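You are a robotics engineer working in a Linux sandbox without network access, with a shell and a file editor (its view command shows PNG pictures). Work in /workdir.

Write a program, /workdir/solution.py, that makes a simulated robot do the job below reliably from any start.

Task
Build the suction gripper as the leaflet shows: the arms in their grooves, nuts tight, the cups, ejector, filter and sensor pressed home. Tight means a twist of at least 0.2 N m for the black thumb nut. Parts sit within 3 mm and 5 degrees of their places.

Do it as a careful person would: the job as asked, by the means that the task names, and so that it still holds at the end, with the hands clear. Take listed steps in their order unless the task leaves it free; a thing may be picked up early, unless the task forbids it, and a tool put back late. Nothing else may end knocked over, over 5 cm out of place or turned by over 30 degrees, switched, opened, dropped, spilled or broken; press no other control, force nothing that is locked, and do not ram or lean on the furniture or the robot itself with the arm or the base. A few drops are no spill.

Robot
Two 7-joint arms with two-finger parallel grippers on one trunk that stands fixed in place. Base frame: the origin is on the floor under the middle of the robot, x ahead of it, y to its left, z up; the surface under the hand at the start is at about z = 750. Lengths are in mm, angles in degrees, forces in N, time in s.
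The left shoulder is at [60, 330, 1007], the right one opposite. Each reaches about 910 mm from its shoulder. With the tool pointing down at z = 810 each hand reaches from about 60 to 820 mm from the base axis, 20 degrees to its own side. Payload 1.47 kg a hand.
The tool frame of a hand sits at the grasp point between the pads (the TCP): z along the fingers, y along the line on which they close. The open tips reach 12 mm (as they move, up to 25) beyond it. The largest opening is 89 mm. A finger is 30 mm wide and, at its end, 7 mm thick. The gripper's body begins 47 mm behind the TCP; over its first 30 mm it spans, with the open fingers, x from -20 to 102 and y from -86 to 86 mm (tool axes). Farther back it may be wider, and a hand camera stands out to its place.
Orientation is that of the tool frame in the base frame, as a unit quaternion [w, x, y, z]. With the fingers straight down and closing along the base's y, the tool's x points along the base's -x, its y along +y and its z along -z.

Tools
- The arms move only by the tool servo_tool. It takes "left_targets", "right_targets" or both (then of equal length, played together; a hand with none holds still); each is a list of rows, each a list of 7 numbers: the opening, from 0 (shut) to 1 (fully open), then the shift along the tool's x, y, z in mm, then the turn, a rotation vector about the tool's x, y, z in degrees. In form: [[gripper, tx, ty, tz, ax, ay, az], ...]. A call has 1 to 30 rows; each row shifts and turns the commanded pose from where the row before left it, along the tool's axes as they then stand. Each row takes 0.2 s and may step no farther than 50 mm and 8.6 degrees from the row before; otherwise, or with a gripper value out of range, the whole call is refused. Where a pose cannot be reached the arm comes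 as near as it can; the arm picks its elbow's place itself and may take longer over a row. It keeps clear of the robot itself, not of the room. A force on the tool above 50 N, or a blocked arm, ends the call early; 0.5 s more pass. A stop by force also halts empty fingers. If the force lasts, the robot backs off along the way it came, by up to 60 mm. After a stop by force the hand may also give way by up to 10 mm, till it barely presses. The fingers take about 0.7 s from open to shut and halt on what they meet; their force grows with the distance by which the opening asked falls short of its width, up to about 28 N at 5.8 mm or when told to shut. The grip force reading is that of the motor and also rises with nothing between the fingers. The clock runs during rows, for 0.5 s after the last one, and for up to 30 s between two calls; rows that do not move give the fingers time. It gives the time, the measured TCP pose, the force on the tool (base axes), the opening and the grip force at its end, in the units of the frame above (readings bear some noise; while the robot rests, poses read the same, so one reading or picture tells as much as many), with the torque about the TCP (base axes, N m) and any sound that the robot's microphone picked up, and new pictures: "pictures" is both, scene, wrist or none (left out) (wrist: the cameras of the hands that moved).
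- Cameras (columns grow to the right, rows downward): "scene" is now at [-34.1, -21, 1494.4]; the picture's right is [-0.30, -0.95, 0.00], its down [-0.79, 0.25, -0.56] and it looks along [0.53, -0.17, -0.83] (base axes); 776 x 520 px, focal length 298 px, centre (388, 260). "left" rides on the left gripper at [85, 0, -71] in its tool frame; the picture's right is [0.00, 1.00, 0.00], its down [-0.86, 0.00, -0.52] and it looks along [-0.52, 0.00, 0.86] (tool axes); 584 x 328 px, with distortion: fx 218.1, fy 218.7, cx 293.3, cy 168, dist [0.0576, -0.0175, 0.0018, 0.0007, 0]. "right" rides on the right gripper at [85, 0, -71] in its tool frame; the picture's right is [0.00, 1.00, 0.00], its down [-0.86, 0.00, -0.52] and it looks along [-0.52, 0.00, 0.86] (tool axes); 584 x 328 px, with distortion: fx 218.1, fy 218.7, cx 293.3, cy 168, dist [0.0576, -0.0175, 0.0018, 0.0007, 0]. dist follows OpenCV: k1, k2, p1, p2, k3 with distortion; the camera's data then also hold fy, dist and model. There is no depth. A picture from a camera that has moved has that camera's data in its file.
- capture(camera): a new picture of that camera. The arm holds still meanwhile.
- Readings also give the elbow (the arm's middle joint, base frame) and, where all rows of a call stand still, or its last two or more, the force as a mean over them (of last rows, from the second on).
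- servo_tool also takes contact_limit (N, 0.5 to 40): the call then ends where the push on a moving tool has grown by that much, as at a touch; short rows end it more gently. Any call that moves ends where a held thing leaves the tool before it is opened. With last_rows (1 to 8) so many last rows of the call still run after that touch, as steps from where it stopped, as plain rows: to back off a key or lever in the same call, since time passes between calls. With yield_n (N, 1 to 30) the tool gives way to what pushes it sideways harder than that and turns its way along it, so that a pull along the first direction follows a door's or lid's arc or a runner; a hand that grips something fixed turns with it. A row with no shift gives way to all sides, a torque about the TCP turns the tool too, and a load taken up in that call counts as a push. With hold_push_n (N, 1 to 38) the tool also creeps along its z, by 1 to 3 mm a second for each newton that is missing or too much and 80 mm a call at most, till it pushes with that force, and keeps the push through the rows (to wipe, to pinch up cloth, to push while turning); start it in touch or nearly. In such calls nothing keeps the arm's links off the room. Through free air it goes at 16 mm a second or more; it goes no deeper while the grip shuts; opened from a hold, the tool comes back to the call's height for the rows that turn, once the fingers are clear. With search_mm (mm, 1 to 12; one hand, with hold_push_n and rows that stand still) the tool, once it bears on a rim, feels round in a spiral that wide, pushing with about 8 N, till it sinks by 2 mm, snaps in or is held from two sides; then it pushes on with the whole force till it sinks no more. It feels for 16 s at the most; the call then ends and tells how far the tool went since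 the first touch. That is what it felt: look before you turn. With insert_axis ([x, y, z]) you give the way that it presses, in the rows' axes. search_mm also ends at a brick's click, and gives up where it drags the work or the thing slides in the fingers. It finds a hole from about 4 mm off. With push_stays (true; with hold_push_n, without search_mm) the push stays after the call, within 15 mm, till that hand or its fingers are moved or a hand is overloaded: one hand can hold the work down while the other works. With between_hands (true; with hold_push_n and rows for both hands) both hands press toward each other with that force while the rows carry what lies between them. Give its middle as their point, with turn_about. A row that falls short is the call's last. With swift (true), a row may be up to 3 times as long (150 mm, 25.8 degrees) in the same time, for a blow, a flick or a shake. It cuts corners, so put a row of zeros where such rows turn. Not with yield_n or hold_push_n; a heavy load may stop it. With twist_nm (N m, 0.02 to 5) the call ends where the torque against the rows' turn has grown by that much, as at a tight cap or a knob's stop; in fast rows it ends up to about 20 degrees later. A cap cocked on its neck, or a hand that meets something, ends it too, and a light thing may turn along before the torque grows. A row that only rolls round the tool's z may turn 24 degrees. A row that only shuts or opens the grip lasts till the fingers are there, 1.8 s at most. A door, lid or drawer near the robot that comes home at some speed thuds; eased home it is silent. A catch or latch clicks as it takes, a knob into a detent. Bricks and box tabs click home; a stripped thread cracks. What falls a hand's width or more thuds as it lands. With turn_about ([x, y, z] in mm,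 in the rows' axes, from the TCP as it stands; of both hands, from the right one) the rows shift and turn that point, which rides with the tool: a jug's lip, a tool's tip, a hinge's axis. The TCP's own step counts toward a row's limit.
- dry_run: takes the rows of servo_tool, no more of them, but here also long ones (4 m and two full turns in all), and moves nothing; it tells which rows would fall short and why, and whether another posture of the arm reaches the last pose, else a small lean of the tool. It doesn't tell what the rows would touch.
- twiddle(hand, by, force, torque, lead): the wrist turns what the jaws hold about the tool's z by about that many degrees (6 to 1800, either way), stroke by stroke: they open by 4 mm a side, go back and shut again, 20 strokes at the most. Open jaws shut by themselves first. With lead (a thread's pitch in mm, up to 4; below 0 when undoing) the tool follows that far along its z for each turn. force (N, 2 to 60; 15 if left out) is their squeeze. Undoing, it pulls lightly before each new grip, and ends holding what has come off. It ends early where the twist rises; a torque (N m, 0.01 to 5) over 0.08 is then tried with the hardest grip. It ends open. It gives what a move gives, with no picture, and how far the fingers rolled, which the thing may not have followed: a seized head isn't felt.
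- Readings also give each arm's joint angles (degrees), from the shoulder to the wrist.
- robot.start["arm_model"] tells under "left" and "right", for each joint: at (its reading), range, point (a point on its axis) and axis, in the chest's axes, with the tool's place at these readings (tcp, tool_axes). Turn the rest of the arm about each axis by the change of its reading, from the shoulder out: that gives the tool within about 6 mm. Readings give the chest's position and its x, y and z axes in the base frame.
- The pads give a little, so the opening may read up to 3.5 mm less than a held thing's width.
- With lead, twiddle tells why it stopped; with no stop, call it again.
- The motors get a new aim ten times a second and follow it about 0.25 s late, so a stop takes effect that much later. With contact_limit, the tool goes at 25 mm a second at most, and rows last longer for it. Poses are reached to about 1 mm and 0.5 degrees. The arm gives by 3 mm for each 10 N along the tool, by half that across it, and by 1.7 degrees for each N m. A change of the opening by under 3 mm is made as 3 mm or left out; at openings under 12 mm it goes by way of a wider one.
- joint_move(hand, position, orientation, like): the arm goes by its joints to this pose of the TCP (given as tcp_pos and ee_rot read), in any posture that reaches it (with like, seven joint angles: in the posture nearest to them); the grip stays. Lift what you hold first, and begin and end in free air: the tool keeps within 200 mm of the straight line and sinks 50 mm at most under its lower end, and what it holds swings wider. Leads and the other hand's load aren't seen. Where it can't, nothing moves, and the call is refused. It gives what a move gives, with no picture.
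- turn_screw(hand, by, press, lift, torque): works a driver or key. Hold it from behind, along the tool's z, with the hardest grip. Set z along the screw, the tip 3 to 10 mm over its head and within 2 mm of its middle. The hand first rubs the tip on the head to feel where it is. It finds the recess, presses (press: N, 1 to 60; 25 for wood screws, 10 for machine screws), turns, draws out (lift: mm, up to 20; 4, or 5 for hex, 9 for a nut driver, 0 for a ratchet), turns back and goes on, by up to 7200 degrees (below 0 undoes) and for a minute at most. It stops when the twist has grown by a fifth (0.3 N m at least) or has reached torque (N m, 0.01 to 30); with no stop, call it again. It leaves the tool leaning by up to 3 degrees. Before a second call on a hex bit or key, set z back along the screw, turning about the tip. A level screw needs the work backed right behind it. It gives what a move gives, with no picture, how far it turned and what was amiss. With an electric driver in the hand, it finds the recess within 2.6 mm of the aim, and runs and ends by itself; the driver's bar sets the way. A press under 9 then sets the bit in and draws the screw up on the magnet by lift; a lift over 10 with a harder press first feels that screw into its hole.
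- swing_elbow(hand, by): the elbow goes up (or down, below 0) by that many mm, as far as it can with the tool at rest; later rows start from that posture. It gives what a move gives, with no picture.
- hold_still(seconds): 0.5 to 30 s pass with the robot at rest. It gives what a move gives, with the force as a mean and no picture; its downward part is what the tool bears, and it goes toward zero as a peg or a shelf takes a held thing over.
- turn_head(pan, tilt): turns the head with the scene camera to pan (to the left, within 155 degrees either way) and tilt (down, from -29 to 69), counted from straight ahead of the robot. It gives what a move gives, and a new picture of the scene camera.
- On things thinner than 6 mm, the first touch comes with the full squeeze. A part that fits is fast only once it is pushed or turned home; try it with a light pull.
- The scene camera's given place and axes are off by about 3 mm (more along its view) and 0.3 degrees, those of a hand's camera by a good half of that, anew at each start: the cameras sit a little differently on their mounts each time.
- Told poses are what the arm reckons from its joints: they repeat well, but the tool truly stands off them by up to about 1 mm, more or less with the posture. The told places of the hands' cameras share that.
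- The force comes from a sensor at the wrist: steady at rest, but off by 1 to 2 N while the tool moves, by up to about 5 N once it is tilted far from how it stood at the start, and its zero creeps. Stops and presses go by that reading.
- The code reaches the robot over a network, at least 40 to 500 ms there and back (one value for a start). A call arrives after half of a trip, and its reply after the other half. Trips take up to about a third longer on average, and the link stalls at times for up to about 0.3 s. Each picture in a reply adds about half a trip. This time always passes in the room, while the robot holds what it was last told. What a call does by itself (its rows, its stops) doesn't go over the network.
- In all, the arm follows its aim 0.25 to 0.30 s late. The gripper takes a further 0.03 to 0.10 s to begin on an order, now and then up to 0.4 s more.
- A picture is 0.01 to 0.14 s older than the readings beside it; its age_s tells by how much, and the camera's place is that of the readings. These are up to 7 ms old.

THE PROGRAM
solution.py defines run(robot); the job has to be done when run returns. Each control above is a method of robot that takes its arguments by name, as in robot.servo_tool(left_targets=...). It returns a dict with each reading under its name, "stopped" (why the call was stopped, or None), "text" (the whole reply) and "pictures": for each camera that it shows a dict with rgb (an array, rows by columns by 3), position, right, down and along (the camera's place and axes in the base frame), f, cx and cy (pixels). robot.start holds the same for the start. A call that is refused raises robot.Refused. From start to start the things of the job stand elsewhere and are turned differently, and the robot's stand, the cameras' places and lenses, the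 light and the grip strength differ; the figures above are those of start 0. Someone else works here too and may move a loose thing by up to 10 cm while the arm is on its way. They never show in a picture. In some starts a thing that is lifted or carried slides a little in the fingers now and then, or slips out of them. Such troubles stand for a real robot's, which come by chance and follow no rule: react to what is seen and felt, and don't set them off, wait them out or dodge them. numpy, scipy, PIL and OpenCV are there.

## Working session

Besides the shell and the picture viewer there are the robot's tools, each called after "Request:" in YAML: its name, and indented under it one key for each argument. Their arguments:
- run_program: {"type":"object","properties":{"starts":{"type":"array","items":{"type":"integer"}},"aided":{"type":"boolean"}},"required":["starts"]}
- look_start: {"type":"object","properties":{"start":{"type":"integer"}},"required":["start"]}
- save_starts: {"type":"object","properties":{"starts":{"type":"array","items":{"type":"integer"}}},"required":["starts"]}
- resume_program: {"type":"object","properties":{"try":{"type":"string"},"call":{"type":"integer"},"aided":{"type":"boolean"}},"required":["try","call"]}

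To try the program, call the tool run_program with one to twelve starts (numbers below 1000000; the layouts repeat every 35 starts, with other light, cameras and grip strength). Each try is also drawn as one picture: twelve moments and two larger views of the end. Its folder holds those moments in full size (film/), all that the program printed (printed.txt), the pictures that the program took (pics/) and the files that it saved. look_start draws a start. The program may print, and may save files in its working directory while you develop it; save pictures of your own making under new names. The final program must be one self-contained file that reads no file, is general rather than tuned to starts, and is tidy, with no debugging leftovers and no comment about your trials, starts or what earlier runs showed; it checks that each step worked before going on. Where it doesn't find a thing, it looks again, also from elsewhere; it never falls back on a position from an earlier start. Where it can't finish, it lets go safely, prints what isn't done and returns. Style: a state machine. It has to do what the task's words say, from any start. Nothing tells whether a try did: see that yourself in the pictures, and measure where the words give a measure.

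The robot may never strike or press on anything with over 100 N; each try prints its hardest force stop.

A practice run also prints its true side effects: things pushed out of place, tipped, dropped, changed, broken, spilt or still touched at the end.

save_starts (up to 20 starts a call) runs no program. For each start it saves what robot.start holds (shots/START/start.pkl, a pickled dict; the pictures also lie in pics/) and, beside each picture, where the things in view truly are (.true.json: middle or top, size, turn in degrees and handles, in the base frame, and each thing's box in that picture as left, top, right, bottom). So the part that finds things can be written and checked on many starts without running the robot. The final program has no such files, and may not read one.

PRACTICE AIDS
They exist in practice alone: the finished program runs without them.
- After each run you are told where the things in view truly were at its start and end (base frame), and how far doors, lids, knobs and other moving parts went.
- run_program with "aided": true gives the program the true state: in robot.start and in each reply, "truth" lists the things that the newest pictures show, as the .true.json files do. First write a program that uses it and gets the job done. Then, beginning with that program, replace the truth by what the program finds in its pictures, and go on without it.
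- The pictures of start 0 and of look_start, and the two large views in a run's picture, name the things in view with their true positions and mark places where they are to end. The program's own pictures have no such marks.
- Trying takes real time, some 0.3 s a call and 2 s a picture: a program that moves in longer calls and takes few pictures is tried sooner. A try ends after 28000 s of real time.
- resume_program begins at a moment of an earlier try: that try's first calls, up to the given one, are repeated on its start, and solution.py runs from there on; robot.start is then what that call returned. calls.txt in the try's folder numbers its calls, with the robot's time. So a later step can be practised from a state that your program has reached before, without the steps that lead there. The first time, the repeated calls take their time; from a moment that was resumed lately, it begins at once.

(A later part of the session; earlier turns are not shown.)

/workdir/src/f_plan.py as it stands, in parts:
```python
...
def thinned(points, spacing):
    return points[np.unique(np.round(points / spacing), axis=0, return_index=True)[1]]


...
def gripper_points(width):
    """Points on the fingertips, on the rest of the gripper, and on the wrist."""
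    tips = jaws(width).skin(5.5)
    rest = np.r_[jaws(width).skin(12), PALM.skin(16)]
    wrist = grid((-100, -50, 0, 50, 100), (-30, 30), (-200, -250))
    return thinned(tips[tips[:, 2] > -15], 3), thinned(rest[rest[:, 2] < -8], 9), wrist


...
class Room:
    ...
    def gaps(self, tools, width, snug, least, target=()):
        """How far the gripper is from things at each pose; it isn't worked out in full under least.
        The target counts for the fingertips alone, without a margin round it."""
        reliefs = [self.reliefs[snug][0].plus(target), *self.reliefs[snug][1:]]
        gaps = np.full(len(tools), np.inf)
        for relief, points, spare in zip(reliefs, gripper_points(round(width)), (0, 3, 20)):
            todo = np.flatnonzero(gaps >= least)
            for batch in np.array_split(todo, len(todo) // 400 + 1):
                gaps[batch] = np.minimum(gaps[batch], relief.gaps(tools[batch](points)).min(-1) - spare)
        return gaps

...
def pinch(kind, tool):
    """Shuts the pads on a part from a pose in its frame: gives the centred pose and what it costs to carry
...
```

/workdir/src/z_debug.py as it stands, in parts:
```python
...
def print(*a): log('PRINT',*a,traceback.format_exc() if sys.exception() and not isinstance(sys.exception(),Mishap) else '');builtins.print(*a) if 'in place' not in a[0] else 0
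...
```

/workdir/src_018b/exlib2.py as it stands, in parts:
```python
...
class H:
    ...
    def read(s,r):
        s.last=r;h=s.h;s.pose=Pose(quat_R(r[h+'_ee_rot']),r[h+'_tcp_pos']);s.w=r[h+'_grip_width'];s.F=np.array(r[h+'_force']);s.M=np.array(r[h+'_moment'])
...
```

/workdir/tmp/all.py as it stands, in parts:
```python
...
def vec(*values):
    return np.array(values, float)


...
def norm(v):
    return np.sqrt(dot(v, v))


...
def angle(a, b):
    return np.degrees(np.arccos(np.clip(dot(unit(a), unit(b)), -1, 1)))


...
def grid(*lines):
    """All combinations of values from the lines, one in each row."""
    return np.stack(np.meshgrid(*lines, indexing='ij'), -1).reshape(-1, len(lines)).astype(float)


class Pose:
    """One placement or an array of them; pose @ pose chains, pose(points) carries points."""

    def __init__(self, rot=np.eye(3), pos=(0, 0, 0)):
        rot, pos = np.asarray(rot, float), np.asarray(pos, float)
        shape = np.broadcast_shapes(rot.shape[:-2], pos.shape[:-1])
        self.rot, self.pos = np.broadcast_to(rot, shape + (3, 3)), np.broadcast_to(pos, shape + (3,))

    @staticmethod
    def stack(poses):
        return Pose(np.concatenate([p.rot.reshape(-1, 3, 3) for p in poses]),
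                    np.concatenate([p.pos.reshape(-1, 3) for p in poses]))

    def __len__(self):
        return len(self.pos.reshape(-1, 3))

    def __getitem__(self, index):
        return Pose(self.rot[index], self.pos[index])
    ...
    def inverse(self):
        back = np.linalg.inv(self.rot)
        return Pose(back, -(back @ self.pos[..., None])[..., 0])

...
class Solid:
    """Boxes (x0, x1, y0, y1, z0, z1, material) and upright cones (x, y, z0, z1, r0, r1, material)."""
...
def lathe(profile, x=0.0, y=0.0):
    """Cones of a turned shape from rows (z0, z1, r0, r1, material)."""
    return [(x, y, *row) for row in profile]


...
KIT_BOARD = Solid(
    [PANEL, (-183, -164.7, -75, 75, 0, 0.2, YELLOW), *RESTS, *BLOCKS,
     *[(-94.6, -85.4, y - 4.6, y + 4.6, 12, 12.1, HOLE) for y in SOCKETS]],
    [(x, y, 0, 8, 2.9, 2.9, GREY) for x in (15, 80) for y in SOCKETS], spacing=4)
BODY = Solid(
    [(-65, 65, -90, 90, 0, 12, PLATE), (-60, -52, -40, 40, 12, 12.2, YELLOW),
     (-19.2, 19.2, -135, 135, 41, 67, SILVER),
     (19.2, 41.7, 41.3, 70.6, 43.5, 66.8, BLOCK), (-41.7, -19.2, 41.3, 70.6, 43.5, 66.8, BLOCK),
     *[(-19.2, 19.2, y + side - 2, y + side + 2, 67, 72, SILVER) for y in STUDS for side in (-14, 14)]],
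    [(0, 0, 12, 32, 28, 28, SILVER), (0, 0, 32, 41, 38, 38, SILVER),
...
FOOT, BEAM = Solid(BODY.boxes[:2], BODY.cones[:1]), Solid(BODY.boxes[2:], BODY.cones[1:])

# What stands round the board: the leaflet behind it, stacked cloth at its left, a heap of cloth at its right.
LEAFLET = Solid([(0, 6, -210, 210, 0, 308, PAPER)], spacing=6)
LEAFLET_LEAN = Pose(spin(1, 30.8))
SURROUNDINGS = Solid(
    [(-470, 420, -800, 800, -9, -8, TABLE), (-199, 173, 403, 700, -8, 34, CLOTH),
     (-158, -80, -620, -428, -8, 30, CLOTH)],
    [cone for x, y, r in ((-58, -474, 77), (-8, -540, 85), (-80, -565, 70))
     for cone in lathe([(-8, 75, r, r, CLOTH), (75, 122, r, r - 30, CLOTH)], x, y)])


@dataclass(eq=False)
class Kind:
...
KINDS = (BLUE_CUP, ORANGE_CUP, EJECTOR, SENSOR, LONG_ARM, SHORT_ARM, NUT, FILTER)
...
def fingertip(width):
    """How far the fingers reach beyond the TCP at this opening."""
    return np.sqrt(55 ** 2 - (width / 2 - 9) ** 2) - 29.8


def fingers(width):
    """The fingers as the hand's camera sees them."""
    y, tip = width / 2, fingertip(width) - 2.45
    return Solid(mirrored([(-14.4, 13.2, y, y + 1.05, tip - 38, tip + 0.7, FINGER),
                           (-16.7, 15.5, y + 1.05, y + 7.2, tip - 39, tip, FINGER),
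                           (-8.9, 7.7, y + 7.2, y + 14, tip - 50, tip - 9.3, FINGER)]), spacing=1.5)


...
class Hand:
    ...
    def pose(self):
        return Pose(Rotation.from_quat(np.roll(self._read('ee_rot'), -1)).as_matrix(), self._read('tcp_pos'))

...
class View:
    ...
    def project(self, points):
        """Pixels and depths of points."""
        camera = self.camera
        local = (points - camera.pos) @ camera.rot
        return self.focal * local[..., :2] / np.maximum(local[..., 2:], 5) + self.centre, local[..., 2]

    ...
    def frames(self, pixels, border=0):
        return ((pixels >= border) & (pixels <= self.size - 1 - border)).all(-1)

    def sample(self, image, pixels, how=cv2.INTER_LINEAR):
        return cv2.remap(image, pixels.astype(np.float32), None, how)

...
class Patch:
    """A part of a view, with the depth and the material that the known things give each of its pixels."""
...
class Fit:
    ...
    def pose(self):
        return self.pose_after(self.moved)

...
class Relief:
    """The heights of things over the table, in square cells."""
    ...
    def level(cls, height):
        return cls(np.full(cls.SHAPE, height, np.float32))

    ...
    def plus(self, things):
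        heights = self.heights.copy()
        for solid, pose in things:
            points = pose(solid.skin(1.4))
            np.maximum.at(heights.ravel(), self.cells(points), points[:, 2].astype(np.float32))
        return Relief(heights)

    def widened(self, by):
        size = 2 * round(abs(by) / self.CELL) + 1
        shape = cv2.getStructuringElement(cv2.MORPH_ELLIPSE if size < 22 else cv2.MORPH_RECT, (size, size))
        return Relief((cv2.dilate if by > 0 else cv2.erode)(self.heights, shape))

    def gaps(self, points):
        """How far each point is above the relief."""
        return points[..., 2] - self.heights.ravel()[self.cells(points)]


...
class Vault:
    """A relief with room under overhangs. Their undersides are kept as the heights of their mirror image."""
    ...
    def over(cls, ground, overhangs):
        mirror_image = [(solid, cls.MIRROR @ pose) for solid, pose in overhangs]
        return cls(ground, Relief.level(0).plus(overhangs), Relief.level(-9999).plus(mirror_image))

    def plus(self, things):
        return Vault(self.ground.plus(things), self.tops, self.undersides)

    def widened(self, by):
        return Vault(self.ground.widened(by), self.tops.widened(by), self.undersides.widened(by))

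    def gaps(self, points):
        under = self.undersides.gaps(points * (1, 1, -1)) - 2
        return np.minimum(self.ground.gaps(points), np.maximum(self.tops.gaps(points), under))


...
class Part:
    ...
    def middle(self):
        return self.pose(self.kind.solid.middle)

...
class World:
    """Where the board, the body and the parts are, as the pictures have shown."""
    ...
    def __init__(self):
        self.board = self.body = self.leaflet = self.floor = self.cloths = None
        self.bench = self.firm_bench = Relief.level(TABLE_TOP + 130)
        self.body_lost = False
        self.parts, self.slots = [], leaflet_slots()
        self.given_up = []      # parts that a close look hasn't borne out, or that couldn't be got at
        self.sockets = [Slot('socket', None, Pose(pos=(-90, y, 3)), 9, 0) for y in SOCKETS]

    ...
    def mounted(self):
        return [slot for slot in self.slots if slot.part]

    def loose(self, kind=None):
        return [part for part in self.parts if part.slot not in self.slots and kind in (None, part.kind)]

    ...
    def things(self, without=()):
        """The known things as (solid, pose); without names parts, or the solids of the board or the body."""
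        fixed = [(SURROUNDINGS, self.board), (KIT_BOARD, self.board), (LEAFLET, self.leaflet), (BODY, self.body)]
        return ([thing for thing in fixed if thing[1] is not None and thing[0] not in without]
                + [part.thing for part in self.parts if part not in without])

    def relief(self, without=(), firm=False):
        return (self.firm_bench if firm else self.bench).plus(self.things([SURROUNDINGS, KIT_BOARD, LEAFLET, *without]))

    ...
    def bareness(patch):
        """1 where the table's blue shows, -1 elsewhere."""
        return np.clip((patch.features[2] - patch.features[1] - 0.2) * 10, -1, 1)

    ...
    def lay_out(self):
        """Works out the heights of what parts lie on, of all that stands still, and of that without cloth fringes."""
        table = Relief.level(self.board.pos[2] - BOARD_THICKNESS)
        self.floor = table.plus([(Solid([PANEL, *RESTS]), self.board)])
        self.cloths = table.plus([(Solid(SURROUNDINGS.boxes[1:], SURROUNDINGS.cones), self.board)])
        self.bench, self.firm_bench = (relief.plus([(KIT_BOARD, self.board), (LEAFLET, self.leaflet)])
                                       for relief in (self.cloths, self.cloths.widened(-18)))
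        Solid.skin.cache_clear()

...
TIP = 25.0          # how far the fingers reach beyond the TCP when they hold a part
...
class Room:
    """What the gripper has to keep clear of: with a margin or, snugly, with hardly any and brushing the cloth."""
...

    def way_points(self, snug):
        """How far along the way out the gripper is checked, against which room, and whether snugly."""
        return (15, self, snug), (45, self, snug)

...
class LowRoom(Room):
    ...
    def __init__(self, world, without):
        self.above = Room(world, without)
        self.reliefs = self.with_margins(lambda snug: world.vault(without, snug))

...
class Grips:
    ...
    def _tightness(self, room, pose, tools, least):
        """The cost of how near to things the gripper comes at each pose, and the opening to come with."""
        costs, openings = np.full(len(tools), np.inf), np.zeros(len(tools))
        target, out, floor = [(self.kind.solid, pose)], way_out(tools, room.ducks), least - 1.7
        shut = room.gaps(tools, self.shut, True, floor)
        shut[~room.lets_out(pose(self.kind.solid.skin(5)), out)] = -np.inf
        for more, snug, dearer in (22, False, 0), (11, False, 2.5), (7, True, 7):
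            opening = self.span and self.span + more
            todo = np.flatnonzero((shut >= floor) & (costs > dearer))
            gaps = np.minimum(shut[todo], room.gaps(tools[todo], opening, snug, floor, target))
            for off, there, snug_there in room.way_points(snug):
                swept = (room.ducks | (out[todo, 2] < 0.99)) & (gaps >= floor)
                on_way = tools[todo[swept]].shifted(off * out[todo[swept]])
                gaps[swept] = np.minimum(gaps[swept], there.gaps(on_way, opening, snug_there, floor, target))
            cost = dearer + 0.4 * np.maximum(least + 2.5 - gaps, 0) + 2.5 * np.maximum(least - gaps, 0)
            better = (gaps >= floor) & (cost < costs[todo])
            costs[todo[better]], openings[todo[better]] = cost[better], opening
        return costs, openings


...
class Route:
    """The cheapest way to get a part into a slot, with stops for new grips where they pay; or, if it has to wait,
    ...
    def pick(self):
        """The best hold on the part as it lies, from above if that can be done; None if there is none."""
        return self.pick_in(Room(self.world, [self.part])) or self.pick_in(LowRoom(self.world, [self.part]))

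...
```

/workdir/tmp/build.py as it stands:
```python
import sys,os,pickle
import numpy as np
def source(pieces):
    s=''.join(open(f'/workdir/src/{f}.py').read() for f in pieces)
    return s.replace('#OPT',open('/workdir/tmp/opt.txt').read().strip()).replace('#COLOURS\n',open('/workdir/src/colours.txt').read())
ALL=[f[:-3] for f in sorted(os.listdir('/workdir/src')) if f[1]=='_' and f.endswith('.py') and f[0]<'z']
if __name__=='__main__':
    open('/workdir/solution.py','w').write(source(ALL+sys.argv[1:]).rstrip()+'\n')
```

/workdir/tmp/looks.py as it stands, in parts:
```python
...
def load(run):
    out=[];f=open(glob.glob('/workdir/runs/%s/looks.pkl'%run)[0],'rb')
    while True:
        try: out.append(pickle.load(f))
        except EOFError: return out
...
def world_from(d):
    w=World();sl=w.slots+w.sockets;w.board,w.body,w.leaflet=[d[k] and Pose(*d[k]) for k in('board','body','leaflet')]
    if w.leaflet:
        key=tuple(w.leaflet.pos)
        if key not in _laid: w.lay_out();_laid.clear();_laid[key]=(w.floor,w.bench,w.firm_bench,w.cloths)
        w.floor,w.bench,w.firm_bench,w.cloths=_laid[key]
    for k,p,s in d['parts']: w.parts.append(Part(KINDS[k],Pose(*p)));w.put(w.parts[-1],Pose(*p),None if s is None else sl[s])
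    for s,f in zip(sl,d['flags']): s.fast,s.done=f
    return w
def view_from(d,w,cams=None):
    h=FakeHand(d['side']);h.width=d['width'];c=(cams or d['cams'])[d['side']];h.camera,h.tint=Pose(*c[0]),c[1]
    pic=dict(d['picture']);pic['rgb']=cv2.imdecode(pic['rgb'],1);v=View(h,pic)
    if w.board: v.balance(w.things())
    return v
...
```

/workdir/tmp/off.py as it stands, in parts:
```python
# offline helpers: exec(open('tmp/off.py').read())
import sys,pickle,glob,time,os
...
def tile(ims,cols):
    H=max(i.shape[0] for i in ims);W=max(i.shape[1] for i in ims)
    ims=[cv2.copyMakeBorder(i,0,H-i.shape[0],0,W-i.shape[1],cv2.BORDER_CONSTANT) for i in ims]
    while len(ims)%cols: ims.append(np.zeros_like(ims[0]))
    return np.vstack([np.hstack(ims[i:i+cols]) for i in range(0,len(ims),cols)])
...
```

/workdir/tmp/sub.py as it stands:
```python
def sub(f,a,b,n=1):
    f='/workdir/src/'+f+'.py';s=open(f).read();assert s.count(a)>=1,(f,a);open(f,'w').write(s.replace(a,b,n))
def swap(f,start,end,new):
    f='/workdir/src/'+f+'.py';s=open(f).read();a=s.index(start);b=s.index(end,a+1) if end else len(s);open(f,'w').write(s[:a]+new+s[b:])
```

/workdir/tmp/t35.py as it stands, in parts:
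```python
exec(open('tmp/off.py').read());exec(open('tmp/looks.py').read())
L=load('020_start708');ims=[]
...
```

View /workdir/tmp/o.png

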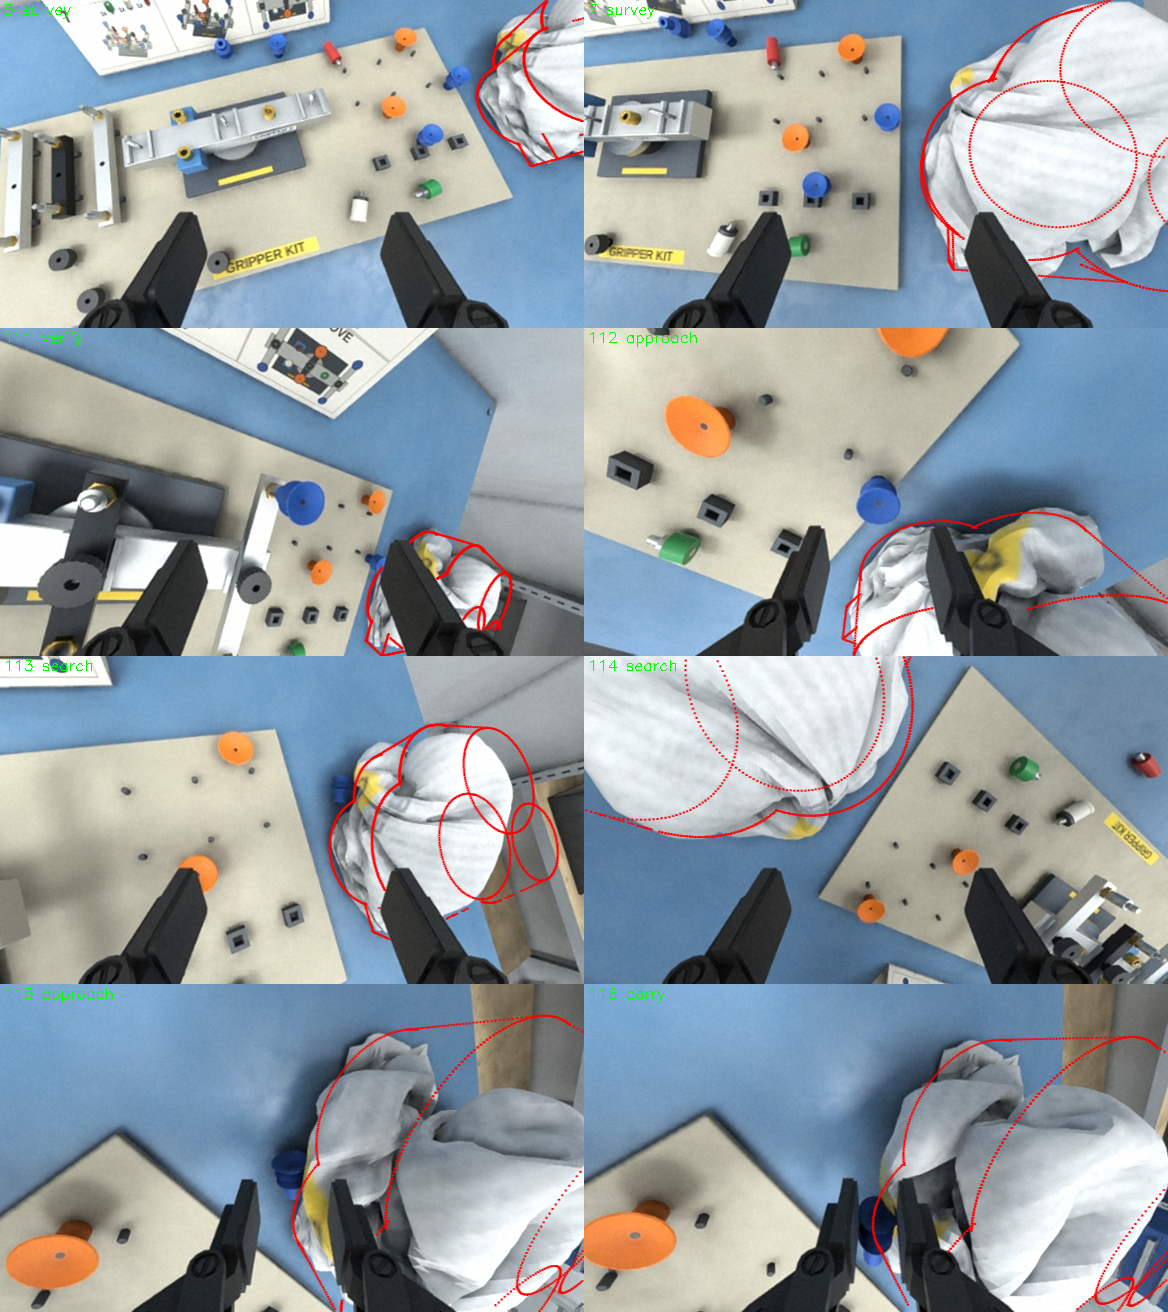

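```bash
cd /workdir; cat > tmp/t36.py <<'E'
exec(open('tmp/off.py').read());exec(open('tmp/looks.py').read())
xs,ys,zs=np.arange(120,-200,-3.),np.arange(-372,-660,-3.),np.arange(-7,135,4.)
G=grid(xs,ys,zs).reshape(len(xs),-1,3);free=np.zeros(G.shape[:2]);seen=free.copy();n=0
for run in sorted(glob.glob('runs/020_start*')+glob.glob('runs/018_start*')):
    run=run[5:];L=load(run);st=min(glob.glob('runs/%s/state_*.pkl'%run),key=lambda f:int(f.split('_')[-1][:-4]));s=pickle.load(open(st,'rb'))
    for d in L[:115 if '708' in run else 400]:
        if d['side']!='right': continue
        cam=np.array(d['picture']['position'])
        if norm(cam-Pose(*s['board'])(vec(-30,-450,50)))>420: continue
        w=world_from(d if d['leaflet'] else s)
        v=view_from(d,w,s['cams']);P=w.board(G);uv,z=v.project(P);ok=v.frames(uv,2)&(z>20)
        if ok.mean()<0.05: continue
        pa=Patch(v,[(Solid(SURROUNDINGS.boxes[:1]),w.board)]+w.things([SURROUNDINGS]),step=1)
        lk=pa.likeness;m=((pa.material==TABLE)&(World.bareness(pa)>0.9)&(lk[TABLE]>lk[CLOTH]+1))|((pa.material==BOARD)&(lk[BOARD]>lk[CLOTH]+2.5))
        m=cv2.morphologyEx(m.astype(np.uint8),cv2.MORPH_OPEN,np.ones((3,3)))
        b=v.sample(m.astype(np.float32),uv-pa.low);free+=ok*(b>0.7);seen+=ok;n+=1
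    print(run,n,flush=True)
pickle.dump((xs,ys,zs,free.reshape(len(xs),len(ys),-1),seen.reshape(len(xs),len(ys),-1)),open('tmp/shirt.pkl','wb'))
E
time python tmp/t36.py | tail -2
cat > tmp/t37.py <<'E'
exec(open('tmp/off.py').read());exec(open('tmp/looks.py').read())
xs,ys,zs,free,seen=pickle.load(open('tmp/shirt.pkl','rb'));ims=[]
R=Relief.level(-8).plus([(Solid(SURROUNDINGS.boxes[1:],SURROUNDINGS.cones),Pose(pos=(640,0,0)))])
for k in (0,3,6,9,12,15,18,21,24,27,30,33):
    im=cv2.resize(np.clip(free[...,k]*25,0,255).astype(np.uint8),None,fx=3,fy=3,interpolation=cv2.INTER_NEAREST);im=np.dstack([im]*3)
    P=grid(np.arange(121,-200,-1.)[:im.shape[0]]+640,np.arange(-371,-660,-1.)[:im.shape[1]],[zs[k]]).reshape(*im.shape)
    for Q,c in ((R,(0,0,255)),(R.widened(-18),(0,255,255))):
        m=(Q.gaps(P)<0).astype(np.uint8);im[cv2.morphologyEx(m,cv2.MORPH_GRADIENT,np.ones((2,2)))>0]=c
    cv2.circle(im,(-371+434,121-32),3,(255,0,0),-1);cv2.putText(im,'z %d'%zs[k],(200,14),0,.5,(0,160,0));ims.append(im)
cv2.imwrite('tmp/o.png',tile(ims,4))
E
python tmp/t37.py && echo ok
```

```text
020_start726 494
020_start727 519
ok
real	1m55.100s
user	2m53.582s
sys	0m0.925s
```

View /workdir/tmp/o.png

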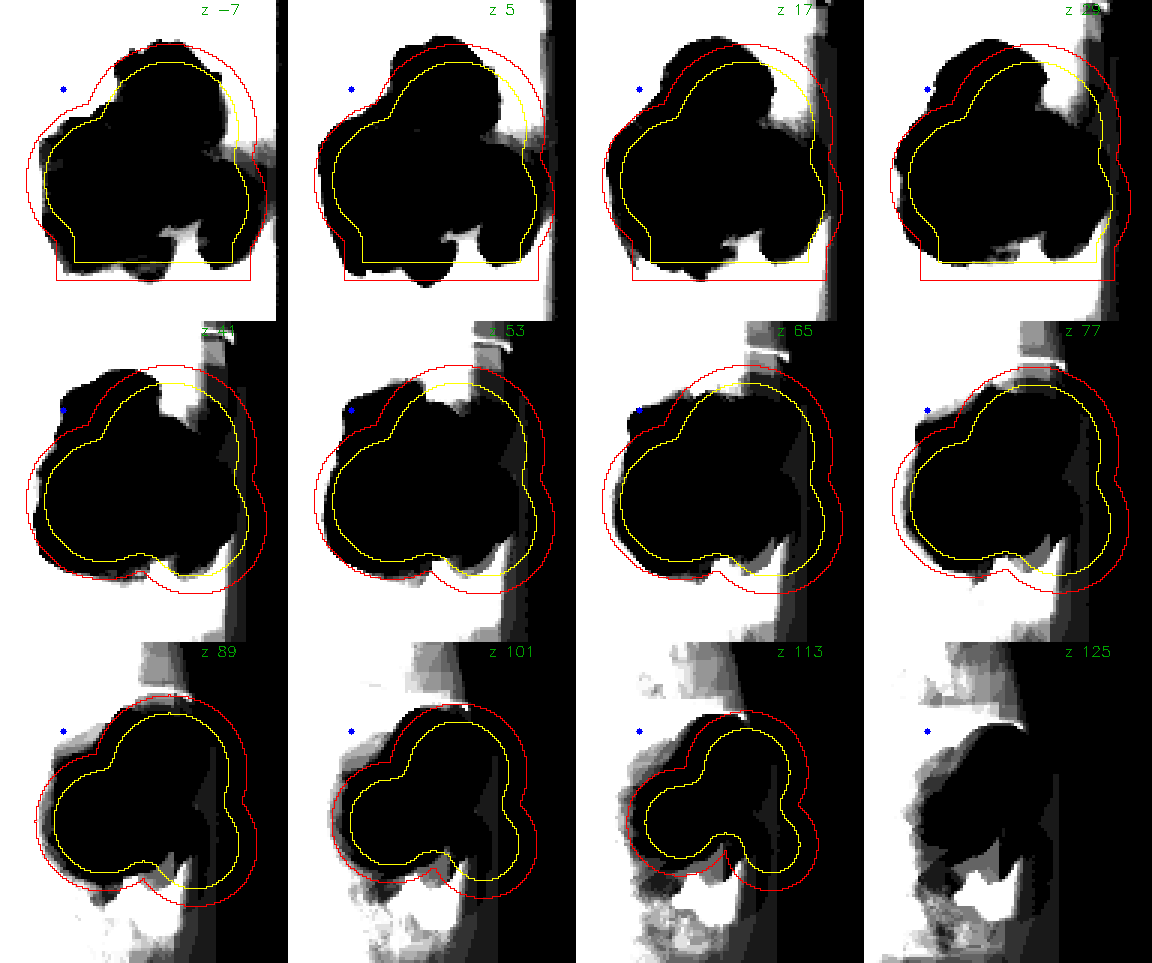

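```bash
cd /workdir; cp -r src src_020; cat > tmp/e.py <<'E'
exec(open('/workdir/tmp/sub.py').read())
sub('b_models',"""     for cone in lathe([(-8, 75, r, r, CLOTH), (75, 122, r, r - 30, CLOTH)], x, y)])
""","""     for cone in lathe([(-8, 75, r, r, CLOTH), (75, 122, r, r - 30, CLOTH)], x, y)])
FOLD = Solid(cones=[(15, -455, 30, 44, 16, 34, CLOTH), (15, -455, 44, 74, 34, 34, CLOTH),
                    (42, -490, 10, 28, 22, 38, CLOTH), (42, -490, 28, 58, 38, 38, CLOTH)])
""")
sub('b_models',"""stacked cloth at its left, a heap of cloth at its right.
""","""stacked cloth at its left, and at its right a heap
# of cloth with a fold that overhangs.
""")
sub('e_world',"""        self.body_lost = False
        self.parts,""","""        self.folds, self.body_lost = [], False
        self.parts,""")
swap('e_world',"    def relief(self, without=(), firm=False):","    @staticmethod\n    def bareness",'''    def ground(self, without, firm):
        return (self.firm_bench if firm else self.bench).plus(self.things([SURROUNDINGS, KIT_BOARD, LEAFLET, *without]))

    def relief(self, without=(), firm=False):
        return self.ground(without, firm).plus(self.folds)

    def overhangs(self):
        """The things that parts can lie under."""
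        return [(BEAM, self.body), *self.folds] + [slot.part.thing for slot in self.mounted()]

    def vault(self, without, firm):
        ground = self.ground([*without, BODY, *(slot.part for slot in self.mounted())], firm)
        return Vault.over(ground.plus([(FOOT, self.body)]), self.overhangs())

''')
sub('e_world',"""        self.bench, self.firm_bench = (relief""","""        self.folds = [(FOLD, self.board)]
        self.bench, self.firm_bench = (relief""")
sub('f_plan',"""    def way_points(self, snug):
        \"\"\"How far""","""    def would_pinch_cloth(self, tools, width):
        return self.world.cloths.gaps(tools(grid((-6, 6), (-width / 2, width / 2), [TIP - 5]))).min(-1) < 0

    def way_points(self, snug):
        \"\"\"How far""")
sub('f_plan',"""        self.above = Room(world, without)
""","""        self.world, self.above = world, Room(world, without)
""")
sub('f_plan',"""            todo = np.flatnonzero((shut >= floor) & (costs > dearer))
""","""            todo = np.flatnonzero((shut >= floor) & (costs > dearer) & ~room.would_pinch_cloth(tools, opening))
""")
E
python tmp/e.py
sed -i 's/w.floor,w.bench,w.firm_bench,w.cloths=_laid\[key\]/w.floor,w.bench,w.firm_bench,w.cloths=_laid[key];w.folds=[(FOLD,w.board)]/' tmp/looks.py
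cat > tmp/t38.py <<'E'
exec(open('tmp/off.py').read());exec(open('tmp/looks.py').read())
import re
def near_state(run,at):
    best=None
    for f in sorted(glob.glob('runs/%s/state_*.pkl'%run),key=lambda f:int(f.split('_')[-1][:-4])):
        d=pickle.load(open(f,'rb'))
        for k,p,s in d['parts']:
            if norm(Pose(*p)(KINDS[k].solid.middle)[:2]-at)<3: best=d
    return best
for run,at in (('020_start708',(674,-553)),('020_start701',(577.7,-504.9)),('018_start51',(682.4,-546.7)),('018_start39',(644.5,-503)),('017_start12',(479.6,-419.6)),('017_start31',(590.5,274)),('018_start81',(634.5,272.2)),('018_start44',(651.3,263.3)),('014_start36',(515.9,272.1)),('014_start30',(654.6,322.2)),('020_start708',(647.9,-475.7)),('018_start51',(624.8,-480.9)),('018_start15',(626.4,-479.1))):
    d=near_state(run,at)
    if not d: print(run,'no');continue
    w=world_from(d);part=min(w.loose(),key=lambda p:norm(p.middle[:2]-at));t=time.time()
    R=Route(w,part,False,None);h=R.pick()
    print(run,part.kind.name,w.board.inverse()(part.middle),'axis',part.pose.axis,h and (h.ducks,h.side,round(float(h.cost),1),'lean',round(angle(h.tool.axis,-Z)),float(h.opening),'y',h.tool.rot[:,1],'z',h.tool.axis),R.leads_on,round(time.time()-t,1))
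E
python tmp/t38.py
```

```text
020_start708 blue cup [  32.11 -434.21    5.13] axis [ 0.87 -0.48  0.12] None False 1.0
020_start701 orange cup [ -62.78 -384.62    4.68] axis [-0.02 -0.93  0.37] (False, 'right', 32.0, 'lean', 22, 43.0, 'y', array([ 1.  , -0.02,  0.  ]), 'z', array([-0.01, -0.37, -0.93])) True 6.0
018_start51 blue cup [  42.52 -426.61    8.39] axis [ 0.01  0.   -1.  ] (True, 'right', 38.6, 'lean', 30, 52.0, 'y', array([ 0.87, -0.5 ,  0.01]), 'z', array([-0.24, -0.43, -0.87])) True 6.6
018_start39 orange cup [   3.49 -382.32    4.69] axis [-0.02 -0.93  0.37] (False, 'right', 30.0, 'lean', 9, 43.0, 'y', array([ 0.99, -0.06, -0.1 ]), 'z', array([-0.1 , -0.12, -0.99])) True 5.6
017_start12 filter [-161.51 -400.48    3.6 ] axis [-0.95 -0.32  0.02] (False, 'right', 27.5, 'lean', 59, 29.0, 'y', array([ 0.32, -0.94, -0.1 ]), 'z', array([ 0.79,  0.33, -0.51])) True 3.9
017_start31 long arm [-49.11 394.48  13.79] axis [-0.01  0.78  0.62] (False, 'left', 31.7, 'lean', 22, 27.0, 'y', array([-1.  , -0.01, -0.  ]), 'z', array([ 0.01, -0.37, -0.93])) True 3.7
018_start81 long arm [ -7.41 392.31  16.26] axis [-0.04  0.69  0.72] (False, 'left', 30.3, 'lean', 14, 27.0, 'y', array([-1.  , -0.05, -0.01]), 'z', array([ 0.02, -0.24, -0.97])) True 2.6
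018_start44 short arm [ 11.31 383.12  15.6 ] axis [0. 0. 1.] (False, 'left', 16.9, 'lean', 15, 27.0, 'y', array([ 0., -1.,  0.]), 'z', array([ 0.26,  0.  , -0.97])) True 1.5
014_start36 thumb nut [-123.98  391.49   18.65] axis [-0.06 -0.01 -1.  ] (False, 'right', 37.6, 'lean', 59, 33.6, 'y', array([ 0.99, -0.1 , -0.06]), 'z', array([ 0.05,  0.86, -0.51])) True 5.7
014_start30 long arm [ 15.23 392.48  16.24] axis [0.05 0.69 0.72] (False, 'left', 31.2, 'lean', 14, 27.0, 'y', array([-1.  ,  0.06,  0.  ]), 'z', array([-0.02, -0.23, -0.97])) True 2.6
020_start708 blue cup [   6.06 -356.48   15.71] axis [0.01 0.   1.  ] (False, 'right', 1.6, 'lean', 0, 52.0, 'y', array([ 0.78, -0.63, -0.  ]), 'z', array([-0.01, -0.  , -1.  ])) True 1.0
018_start51 blue cup [ -15.07 -360.85   16.04] axis [0.01 0.   1.  ] (False, 'right', 2.5, 'lean', 0, 52.0, 'y', array([ 0.76, -0.64, -0.  ]), 'z', array([-0.01, -0.  , -1.  ])) True 0.9
018_start15 orange cup [ -14.   -359.46   11.96] axis [ 0. -0.  1.] (False, 'right', 3.2, 'lean', 0, 58.0, 'y', array([ 0.86, -0.52, -0.  ]), 'z', array([-0.,  0., -1.])) True 0.8
```

```bash
cd /workdir; cp src_020/e_world.py src_020/f_plan.py src/; cat > tmp/e.py <<'E'
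exec(open('/workdir/tmp/sub.py').read())
sub('e_world',"""        self.body_lost = False
        self.parts,""","""        self.folds, self.body_lost = [], False
        self.parts,""")
swap('e_world',"    def relief(self, without=(), firm=False):","    @staticmethod\n    def bareness",'''    def ground(self, without, firm):
        return (self.firm_bench if firm else self.bench).plus(self.things([SURROUNDINGS, KIT_BOARD, LEAFLET, *without]))

    def relief(self, without=(), firm=False):
        return self.ground(without, firm).plus([] if firm else self.folds)

    def overhangs(self):
        """The firm things that parts can lie under."""
        return [(BEAM, self.body)] + [slot.part.thing for slot in self.mounted()]

    def vault(self, without, firm):
        ground = self.ground([*without, BODY, *(slot.part for slot in self.mounted())], firm)
        return Vault.over(ground.plus([(FOOT, self.body)]), self.overhangs() + ([] if firm else self.folds))

''')
sub('e_world',"""        self.bench, self.firm_bench = (relief""","""        self.folds = [(FOLD, self.board)]
        self.bench, self.firm_bench = (relief""")
sub('f_plan',"""on the rest of the gripper, and on the wrist.""","""on the rest of the gripper, on the wrist, and inside the ends of the fingers.""")
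sub('f_plan',"""    return thinned(tips[tips[:, 2] > -15], 3), thinned(rest[rest[:, 2] < -8], 9), wrist
""","""    cores = grid((-4, 4), (-width / 2 - 3.5, width / 2 + 3.5), [fingertip(width) - 6])
    return thinned(tips[tips[:, 2] > -15], 3), thinned(rest[rest[:, 2] < -8], 9), wrist, cores
""")
sub('f_plan',"""        The target counts for the fingertips alone, without a margin round it.\"\"\"
        reliefs = [self.reliefs[snug][0].plus(target), *self.reliefs[snug][1:]]
""","""        The target counts for the fingertips alone, without a margin round it. The ends of the fingers never go
        into cloth, which they would pinch.\"\"\"
        reliefs = [self.reliefs[snug][0].plus(target), *self.reliefs[snug][1:], self.reliefs[False][0]]
""")
sub('f_plan',"gripper_points(round(width)), (0, 3, 20)):","gripper_points(round(width)), (0, 3, 20, 0)):")
E
python tmp/e.py; python tmp/t38.py
```

```text
020_start708 blue cup [  32.11 -434.21    5.13] axis [ 0.87 -0.48  0.12] (True, 'right', 11.6, 'lean', 15, 39.0, 'y', array([ 0.87, -0.48,  0.12]), 'z', array([-0.  , -0.26, -0.97])) False 1.0
020_start701 orange cup [ -62.78 -384.62    4.68] axis [-0.02 -0.93  0.37] (False, 'right', 33.5, 'lean', 7, 43.0, 'y', array([ 1.  , -0.02,  0.  ]), 'z', array([-0.  , -0.12, -0.99])) True 5.5
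018_start51 blue cup [  42.52 -426.61    8.39] axis [ 0.01  0.   -1.  ] (False, 'right', 45.6, 'lean', 30, 37.0, 'y', array([ 0.87, -0.5 ,  0.01]), 'z', array([-0.24, -0.43, -0.87])) True 6.2
018_start39 orange cup [   3.49 -382.32    4.69] axis [-0.02 -0.93  0.37] (False, 'right', 30.0, 'lean', 9, 43.0, 'y', array([ 0.99, -0.06, -0.1 ]), 'z', array([-0.1 , -0.12, -0.99])) True 5.5
017_start12 filter [-161.51 -400.48    3.6 ] axis [-0.95 -0.32  0.02] (False, 'right', 27.5, 'lean', 59, 29.0, 'y', array([ 0.32, -0.94, -0.1 ]), 'z', array([ 0.79,  0.33, -0.51])) True 3.6
017_start31 long arm [-49.11 394.48  13.79] axis [-0.01  0.78  0.62] (False, 'left', 32.2, 'lean', 22, 27.0, 'y', array([-1.  , -0.01, -0.  ]), 'z', array([ 0.01, -0.37, -0.93])) True 3.6
018_start81 long arm [ -7.41 392.31  16.26] axis [-0.04  0.69  0.72] (False, 'left', 30.5, 'lean', 29, 27.0, 'y', array([-1.  , -0.05, -0.01]), 'z', array([ 0.03, -0.48, -0.87])) True 2.5
018_start44 short arm [ 11.31 383.12  15.6 ] axis [0. 0. 1.] (False, 'left', 18.4, 'lean', 0, 42.0, 'y', array([-1., -0.,  0.]), 'z', array([-0.,  0., -1.])) True 3.3
014_start36 thumb nut [-123.98  391.49   18.65] axis [-0.06 -0.01 -1.  ] (False, 'right', 37.6, 'lean', 59, 33.6, 'y', array([ 0.99, -0.1 , -0.06]), 'z', array([ 0.05,  0.86, -0.51])) True 5.4
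014_start30 long arm [ 15.23 392.48  16.24] axis [0.05 0.69 0.72] (False, 'left', 31.2, 'lean', 14, 27.0, 'y', array([-1.  ,  0.06,  0.  ]), 'z', array([-0.02, -0.23, -0.97])) True 2.5
020_start708 blue cup [   6.06 -356.48   15.71] axis [0.01 0.   1.  ] (False, 'right', 1.6, 'lean', 0, 52.0, 'y', array([ 0.78, -0.63, -0.  ]), 'z', array([-0.01, -0.  , -1.  ])) True 1.0
018_start51 blue cup [ -15.07 -360.85   16.04] axis [0.01 0.   1.  ] (False, 'right', 2.5, 'lean', 0, 52.0, 'y', array([ 0.76, -0.64, -0.  ]), 'z', array([-0.01, -0.  , -1.  ])) True 0.8
018_start15 orange cup [ -14.   -359.46   11.96] axis [ 0. -0.  1.] (False, 'right', 3.2, 'lean', 0, 58.0, 'y', array([ 0.86, -0.52, -0.  ]), 'z', array([-0.,  0., -1.])) True 0.7
```

```bash
cd /workdir; cat > tmp/e.py <<'E'
exec(open('/workdir/tmp/sub.py').read())
sub('f_plan',"""on the wrist, and inside the ends of the fingers.""","""on the wrist, and in the middle of the pads' ends.""")
sub('f_plan',"""    cores = grid((-4, 4), (-width / 2 - 3.5, width / 2 + 3.5), [fingertip(width) - 6])
    return thinned(tips[tips[:, 2] > -15], 3), thinned(rest[rest[:, 2] < -8], 9), wrist, cores
""","""    pads = grid((-4, 4), (-width / 2, width / 2), [fingertip(width) - 6])
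    return thinned(tips[tips[:, 2] > -15], 3), thinned(rest[rest[:, 2] < -8], 9), wrist, pads
""")
sub('f_plan',"""without a margin round it. The ends of the fingers never go
        into cloth, which they would pinch.\"\"\"""","""without a margin round it. The pads always keep off
        cloth, lest they pinch it.\"\"\"""")
E
python tmp/e.py; python tmp/t38.py; echo "dict(resume='/workdir/runs/020_start708/state_492.pkl',until=10,sim_limit=1700,real_limit=2400)" > tmp/opt.txt; python tmp/build.py z_debug; sed -n 490,495p runs/020_start708/calls.txt | cut -c1-150
```

```text
020_start708 blue cup [  32.11 -434.21    5.13] axis [ 0.87 -0.48  0.12] (True, 'right', 11.6, 'lean', 15, 39.0, 'y', array([ 0.87, -0.48,  0.12]), 'z', array([-0.  , -0.26, -0.97])) False 1.0
020_start701 orange cup [ -62.78 -384.62    4.68] axis [-0.02 -0.93  0.37] (False, 'right', 33.5, 'lean', 7, 43.0, 'y', array([ 1.  , -0.02,  0.  ]), 'z', array([-0.  , -0.12, -0.99])) True 5.5
018_start51 blue cup [  42.52 -426.61    8.39] axis [ 0.01  0.   -1.  ] (False, 'right', 45.6, 'lean', 30, 37.0, 'y', array([ 0.87, -0.5 ,  0.01]), 'z', array([-0.24, -0.43, -0.87])) True 6.4
018_start39 orange cup [   3.49 -382.32    4.69] axis [-0.02 -0.93  0.37] (False, 'right', 30.0, 'lean', 9, 43.0, 'y', array([ 0.99, -0.06, -0.1 ]), 'z', array([-0.1 , -0.12, -0.99])) True 5.2
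017_start12 filter [-161.51 -400.48    3.6 ] axis [-0.95 -0.32  0.02] (False, 'right', 27.5, 'lean', 59, 29.0, 'y', array([ 0.32, -0.94, -0.1 ]), 'z', array([ 0.79,  0.33, -0.51])) True 3.6
017_start31 long arm [-49.11 394.48  13.79] axis [-0.01  0.78  0.62] (False, 'left', 32.2, 'lean', 22, 27.0, 'y', array([-1.  , -0.01, -0.  ]), 'z', array([ 0.01, -0.37, -0.93])) True 3.7
018_start81 long arm [ -7.41 392.31  16.26] axis [-0.04  0.69  0.72] (False, 'left', 30.5, 'lean', 29, 27.0, 'y', array([-1.  , -0.05, -0.01]), 'z', array([ 0.03, -0.48, -0.87])) True 2.6
018_start44 short arm [ 11.31 383.12  15.6 ] axis [0. 0. 1.] (False, 'left', 16.9, 'lean', 15, 27.0, 'y', array([ 0., -1.,  0.]), 'z', array([ 0.26,  0.  , -0.97])) True 1.4
014_start36 thumb nut [-123.98  391.49   18.65] axis [-0.06 -0.01 -1.  ] (False, 'right', 37.6, 'lean', 59, 33.6, 'y', array([ 0.99, -0.1 , -0.06]), 'z', array([ 0.05,  0.86, -0.51])) True 5.7
014_start30 long arm [ 15.23 392.48  16.24] axis [0.05 0.69 0.72] (False, 'left', 31.2, 'lean', 14, 27.0, 'y', array([-1.  ,  0.06,  0.  ]), 'z', array([-0.02, -0.23, -0.97])) True 2.5
020_start708 blue cup [   6.06 -356.48   15.71] axis [0.01 0.   1.  ] (False, 'right', 1.6, 'lean', 0, 52.0, 'y', array([ 0.78, -0.63, -0.  ]), 'z', array([-0.01, -0.  , -1.  ])) True 1.1
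018_start51 blue cup [ -15.07 -360.85   16.04] axis [0.01 0.   1.  ] (False, 'right', 2.5, 'lean', 0, 52.0, 'y', array([ 0.76, -0.64, -0.  ]), 'z', array([-0.01, -0.  , -1.  ])) True 0.8
018_start15 orange cup [ -14.   -359.46   11.96] axis [ 0. -0.  1.] (False, 'right', 3.2, 'lean', 0, 58.0, 'y', array([ 0.86, -0.52, -0.  ]), 'z', array([-0.,  0., -1.])) True 0.8
490 1219.7 s joint_move
491 1219.7 s capture
492 1228.0 s joint_move
493 1229.0 s joint_move
494 1230.2 s servo_tool
495 1230.3 s capture
```

Request:
resume_program:
  try: "020_start708"
  call: 491
  aided: true

```text
start 708: the program ran to its end; ended at 1214 s after 0 calls; force stops 0; side effects: none; picture: runs/021_start708/film.png
truly, at the start (base frame, mm): long silver arm middle [655.0, 200.0, 788.0], turned -90.0 degrees; short black arm middle [655.0, 138.0, 788.0], turned -90.0 degrees; long silver arm middle [655.0, 76.0, 788.0], turned -90.0 degrees; black thumb nut middle [537.0, 142.0, 767.0], turned 74.0 degrees; blue bellows cup middle [792.0, -222.0, 766.0], turned 87.0 degrees; blue bellows cup middle [816.0, -130.0, 771.0], turned -38.0 degrees; black thumb nut middle [478.0, -60.0, 767.0], turned -131.0 degrees; orange flat cup middle [740.0, -429.0, 770.0], turned -166.0 degrees; orange flat cup middle [625.0, -362.0, 770.0], turned 120.0 degrees; black thumb nut middle [477.0, 107.0, 767.0], turned 5.0 degrees; blue bellows cup middle [567.0, -395.0, 774.0], turned 10.0 degrees; blue bellows cup middle [646.0, -477.0, 774.0], turned 163.0 degrees; red ejector middle [752.0, -309.0, 767.0], turned 11.0 degrees; white filter middle [499.0, -266.0, 769.0], turned 0.0 degrees; green vacuum sensor middle [493.0, -362.0, 770.0], turned 97.0 degrees; gripper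 body middle [640.0, -120.0, 805.0], turned -90.0 degrees
truly, at the end (base frame, mm): long silver arm middle [640.0, -8.0, 847.0], turned -90.0 degrees; short black arm middle [639.0, -120.0, 847.0], turned -90.0 degrees; long silver arm middle [640.0, -232.0, 847.0], turned -90.0 degrees; black thumb nut middle [640.0, -8.0, 848.0], turned 37.0 degrees; blue bellows cup middle [562.0, -8.0, 882.0], turned -34.0 degrees; blue bellows cup middle [718.0, -8.0, 877.0], turned 115.0 degrees; black thumb nut middle [640.0, -120.0, 848.0], turned -149.0 degrees; orange flat cup middle [740.0, -429.0, 770.0], turned -166.0 degrees; orange flat cup middle [625.0, -362.0, 770.0], turned 120.0 degrees; black thumb nut middle [640.0, -232.0, 848.0], turned -25.0 degrees; blue bellows cup middle [718.0, -232.0, 877.0], turned 16.0 degrees; blue bellows cup middle [646.0, -476.0, 774.0], turned 163.0 degrees; red ejector middle [389.0, -212.0, 759.0], turned 0.0 degrees; white filter middle [500.0, -264.0, 769.0], turned 64.0 degrees; green vacuum sensor middle [495.0, -362.0, 770.0], turned 8.0 degrees; white antistatic t-shirt middle [598.0, -621.0, 793.0], its own corners (two of the hem, then the upper outer ends) [[473.0, -627.0, 759.0], [618.0, -604.0, 752.0], [501.0, -726.0, 753.0], [516.0, -558.0, 751.0]], the middle of its top edge [725.0, -649.0, 763.0], 13% lying open
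^^^
  File "solution.py", line 1993, in fly
    hand.swing(joints)
    ~~~~~~~~~~^^^^^^^^
  File "solution.py", line 587, in swing
    reply = self.link.call('joint_move', hand=self.side, position=goal.pos.tolist(),
                           orientation=quaternion.tolist(), like=joints.tolist())
  File "solution.py", line 2586, in _logged
    if t>OPT.get('sim_limit',3300) or time.time()-_t0>OPT.get('real_limit',6600): raise TimeoutError('debug limit')
                                                                                  ^^^^^^^^^^^^^^^^^^^^^^^^^^^^^^^^^
TimeoutError: debug limit
```

```bash
cd /workdir; echo "dict(sim_limit=3300,real_limit=6600)" > tmp/opt.txt; for r in 701 706 707 710 713 717 720 722 724 726 727; do echo == $r $(tail -1 runs/020_start$r/log.txt); grep -n "PRINT" runs/020_start$r/log.txt | grep -v "in place\|is built" | cut -c1-230; done
```

```text
== 701 END t=1594 real=3423 cpu=134
114:PRINT the body is not where it was. 
== 706 END t=1651 real=3215 cpu=110
== 707 END t=1546 real=3265 cpu=128
== 710 END t=1577 real=3370 cpu=131
== 713 END t=1835 real=3726 cpu=173
156:PRINT the short arm is not in the fingers. 
462:PRINT the right hand was held back. 
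650:PRINT the right arm was stopped on its way: stopped (right hand): the held thing left the tool; the commanded pose is now the measured one. 
821:PRINT the right arm was stopped on its way: stopped (right hand): the held thing left the tool; the commanded pose is now the measured one. 
== 717 END t=1784 real=3567 cpu=144
426:PRINT the thumb nut is not in the fingers. 
915:PRINT the orange cup has turned in the fingers. 
== 720 END t=1948 real=3753 cpu=158
220:PRINT the left hand was held back. 
1213:PRINT the left hand was held back. 
1326:PRINT joint_move was refused: it found no way there; nothing moved. 
== 722 END t=1706 real=3485 cpu=126
== 724 END t=1493 real=3072 cpu=117
979:PRINT joint_move was refused: it found no way there; nothing moved. 
== 726 END t=1612 real=3346 cpu=143
38:PRINT the blue cup is not in the fingers. 
== 727 END t=1798 real=3609 cpu=127
```

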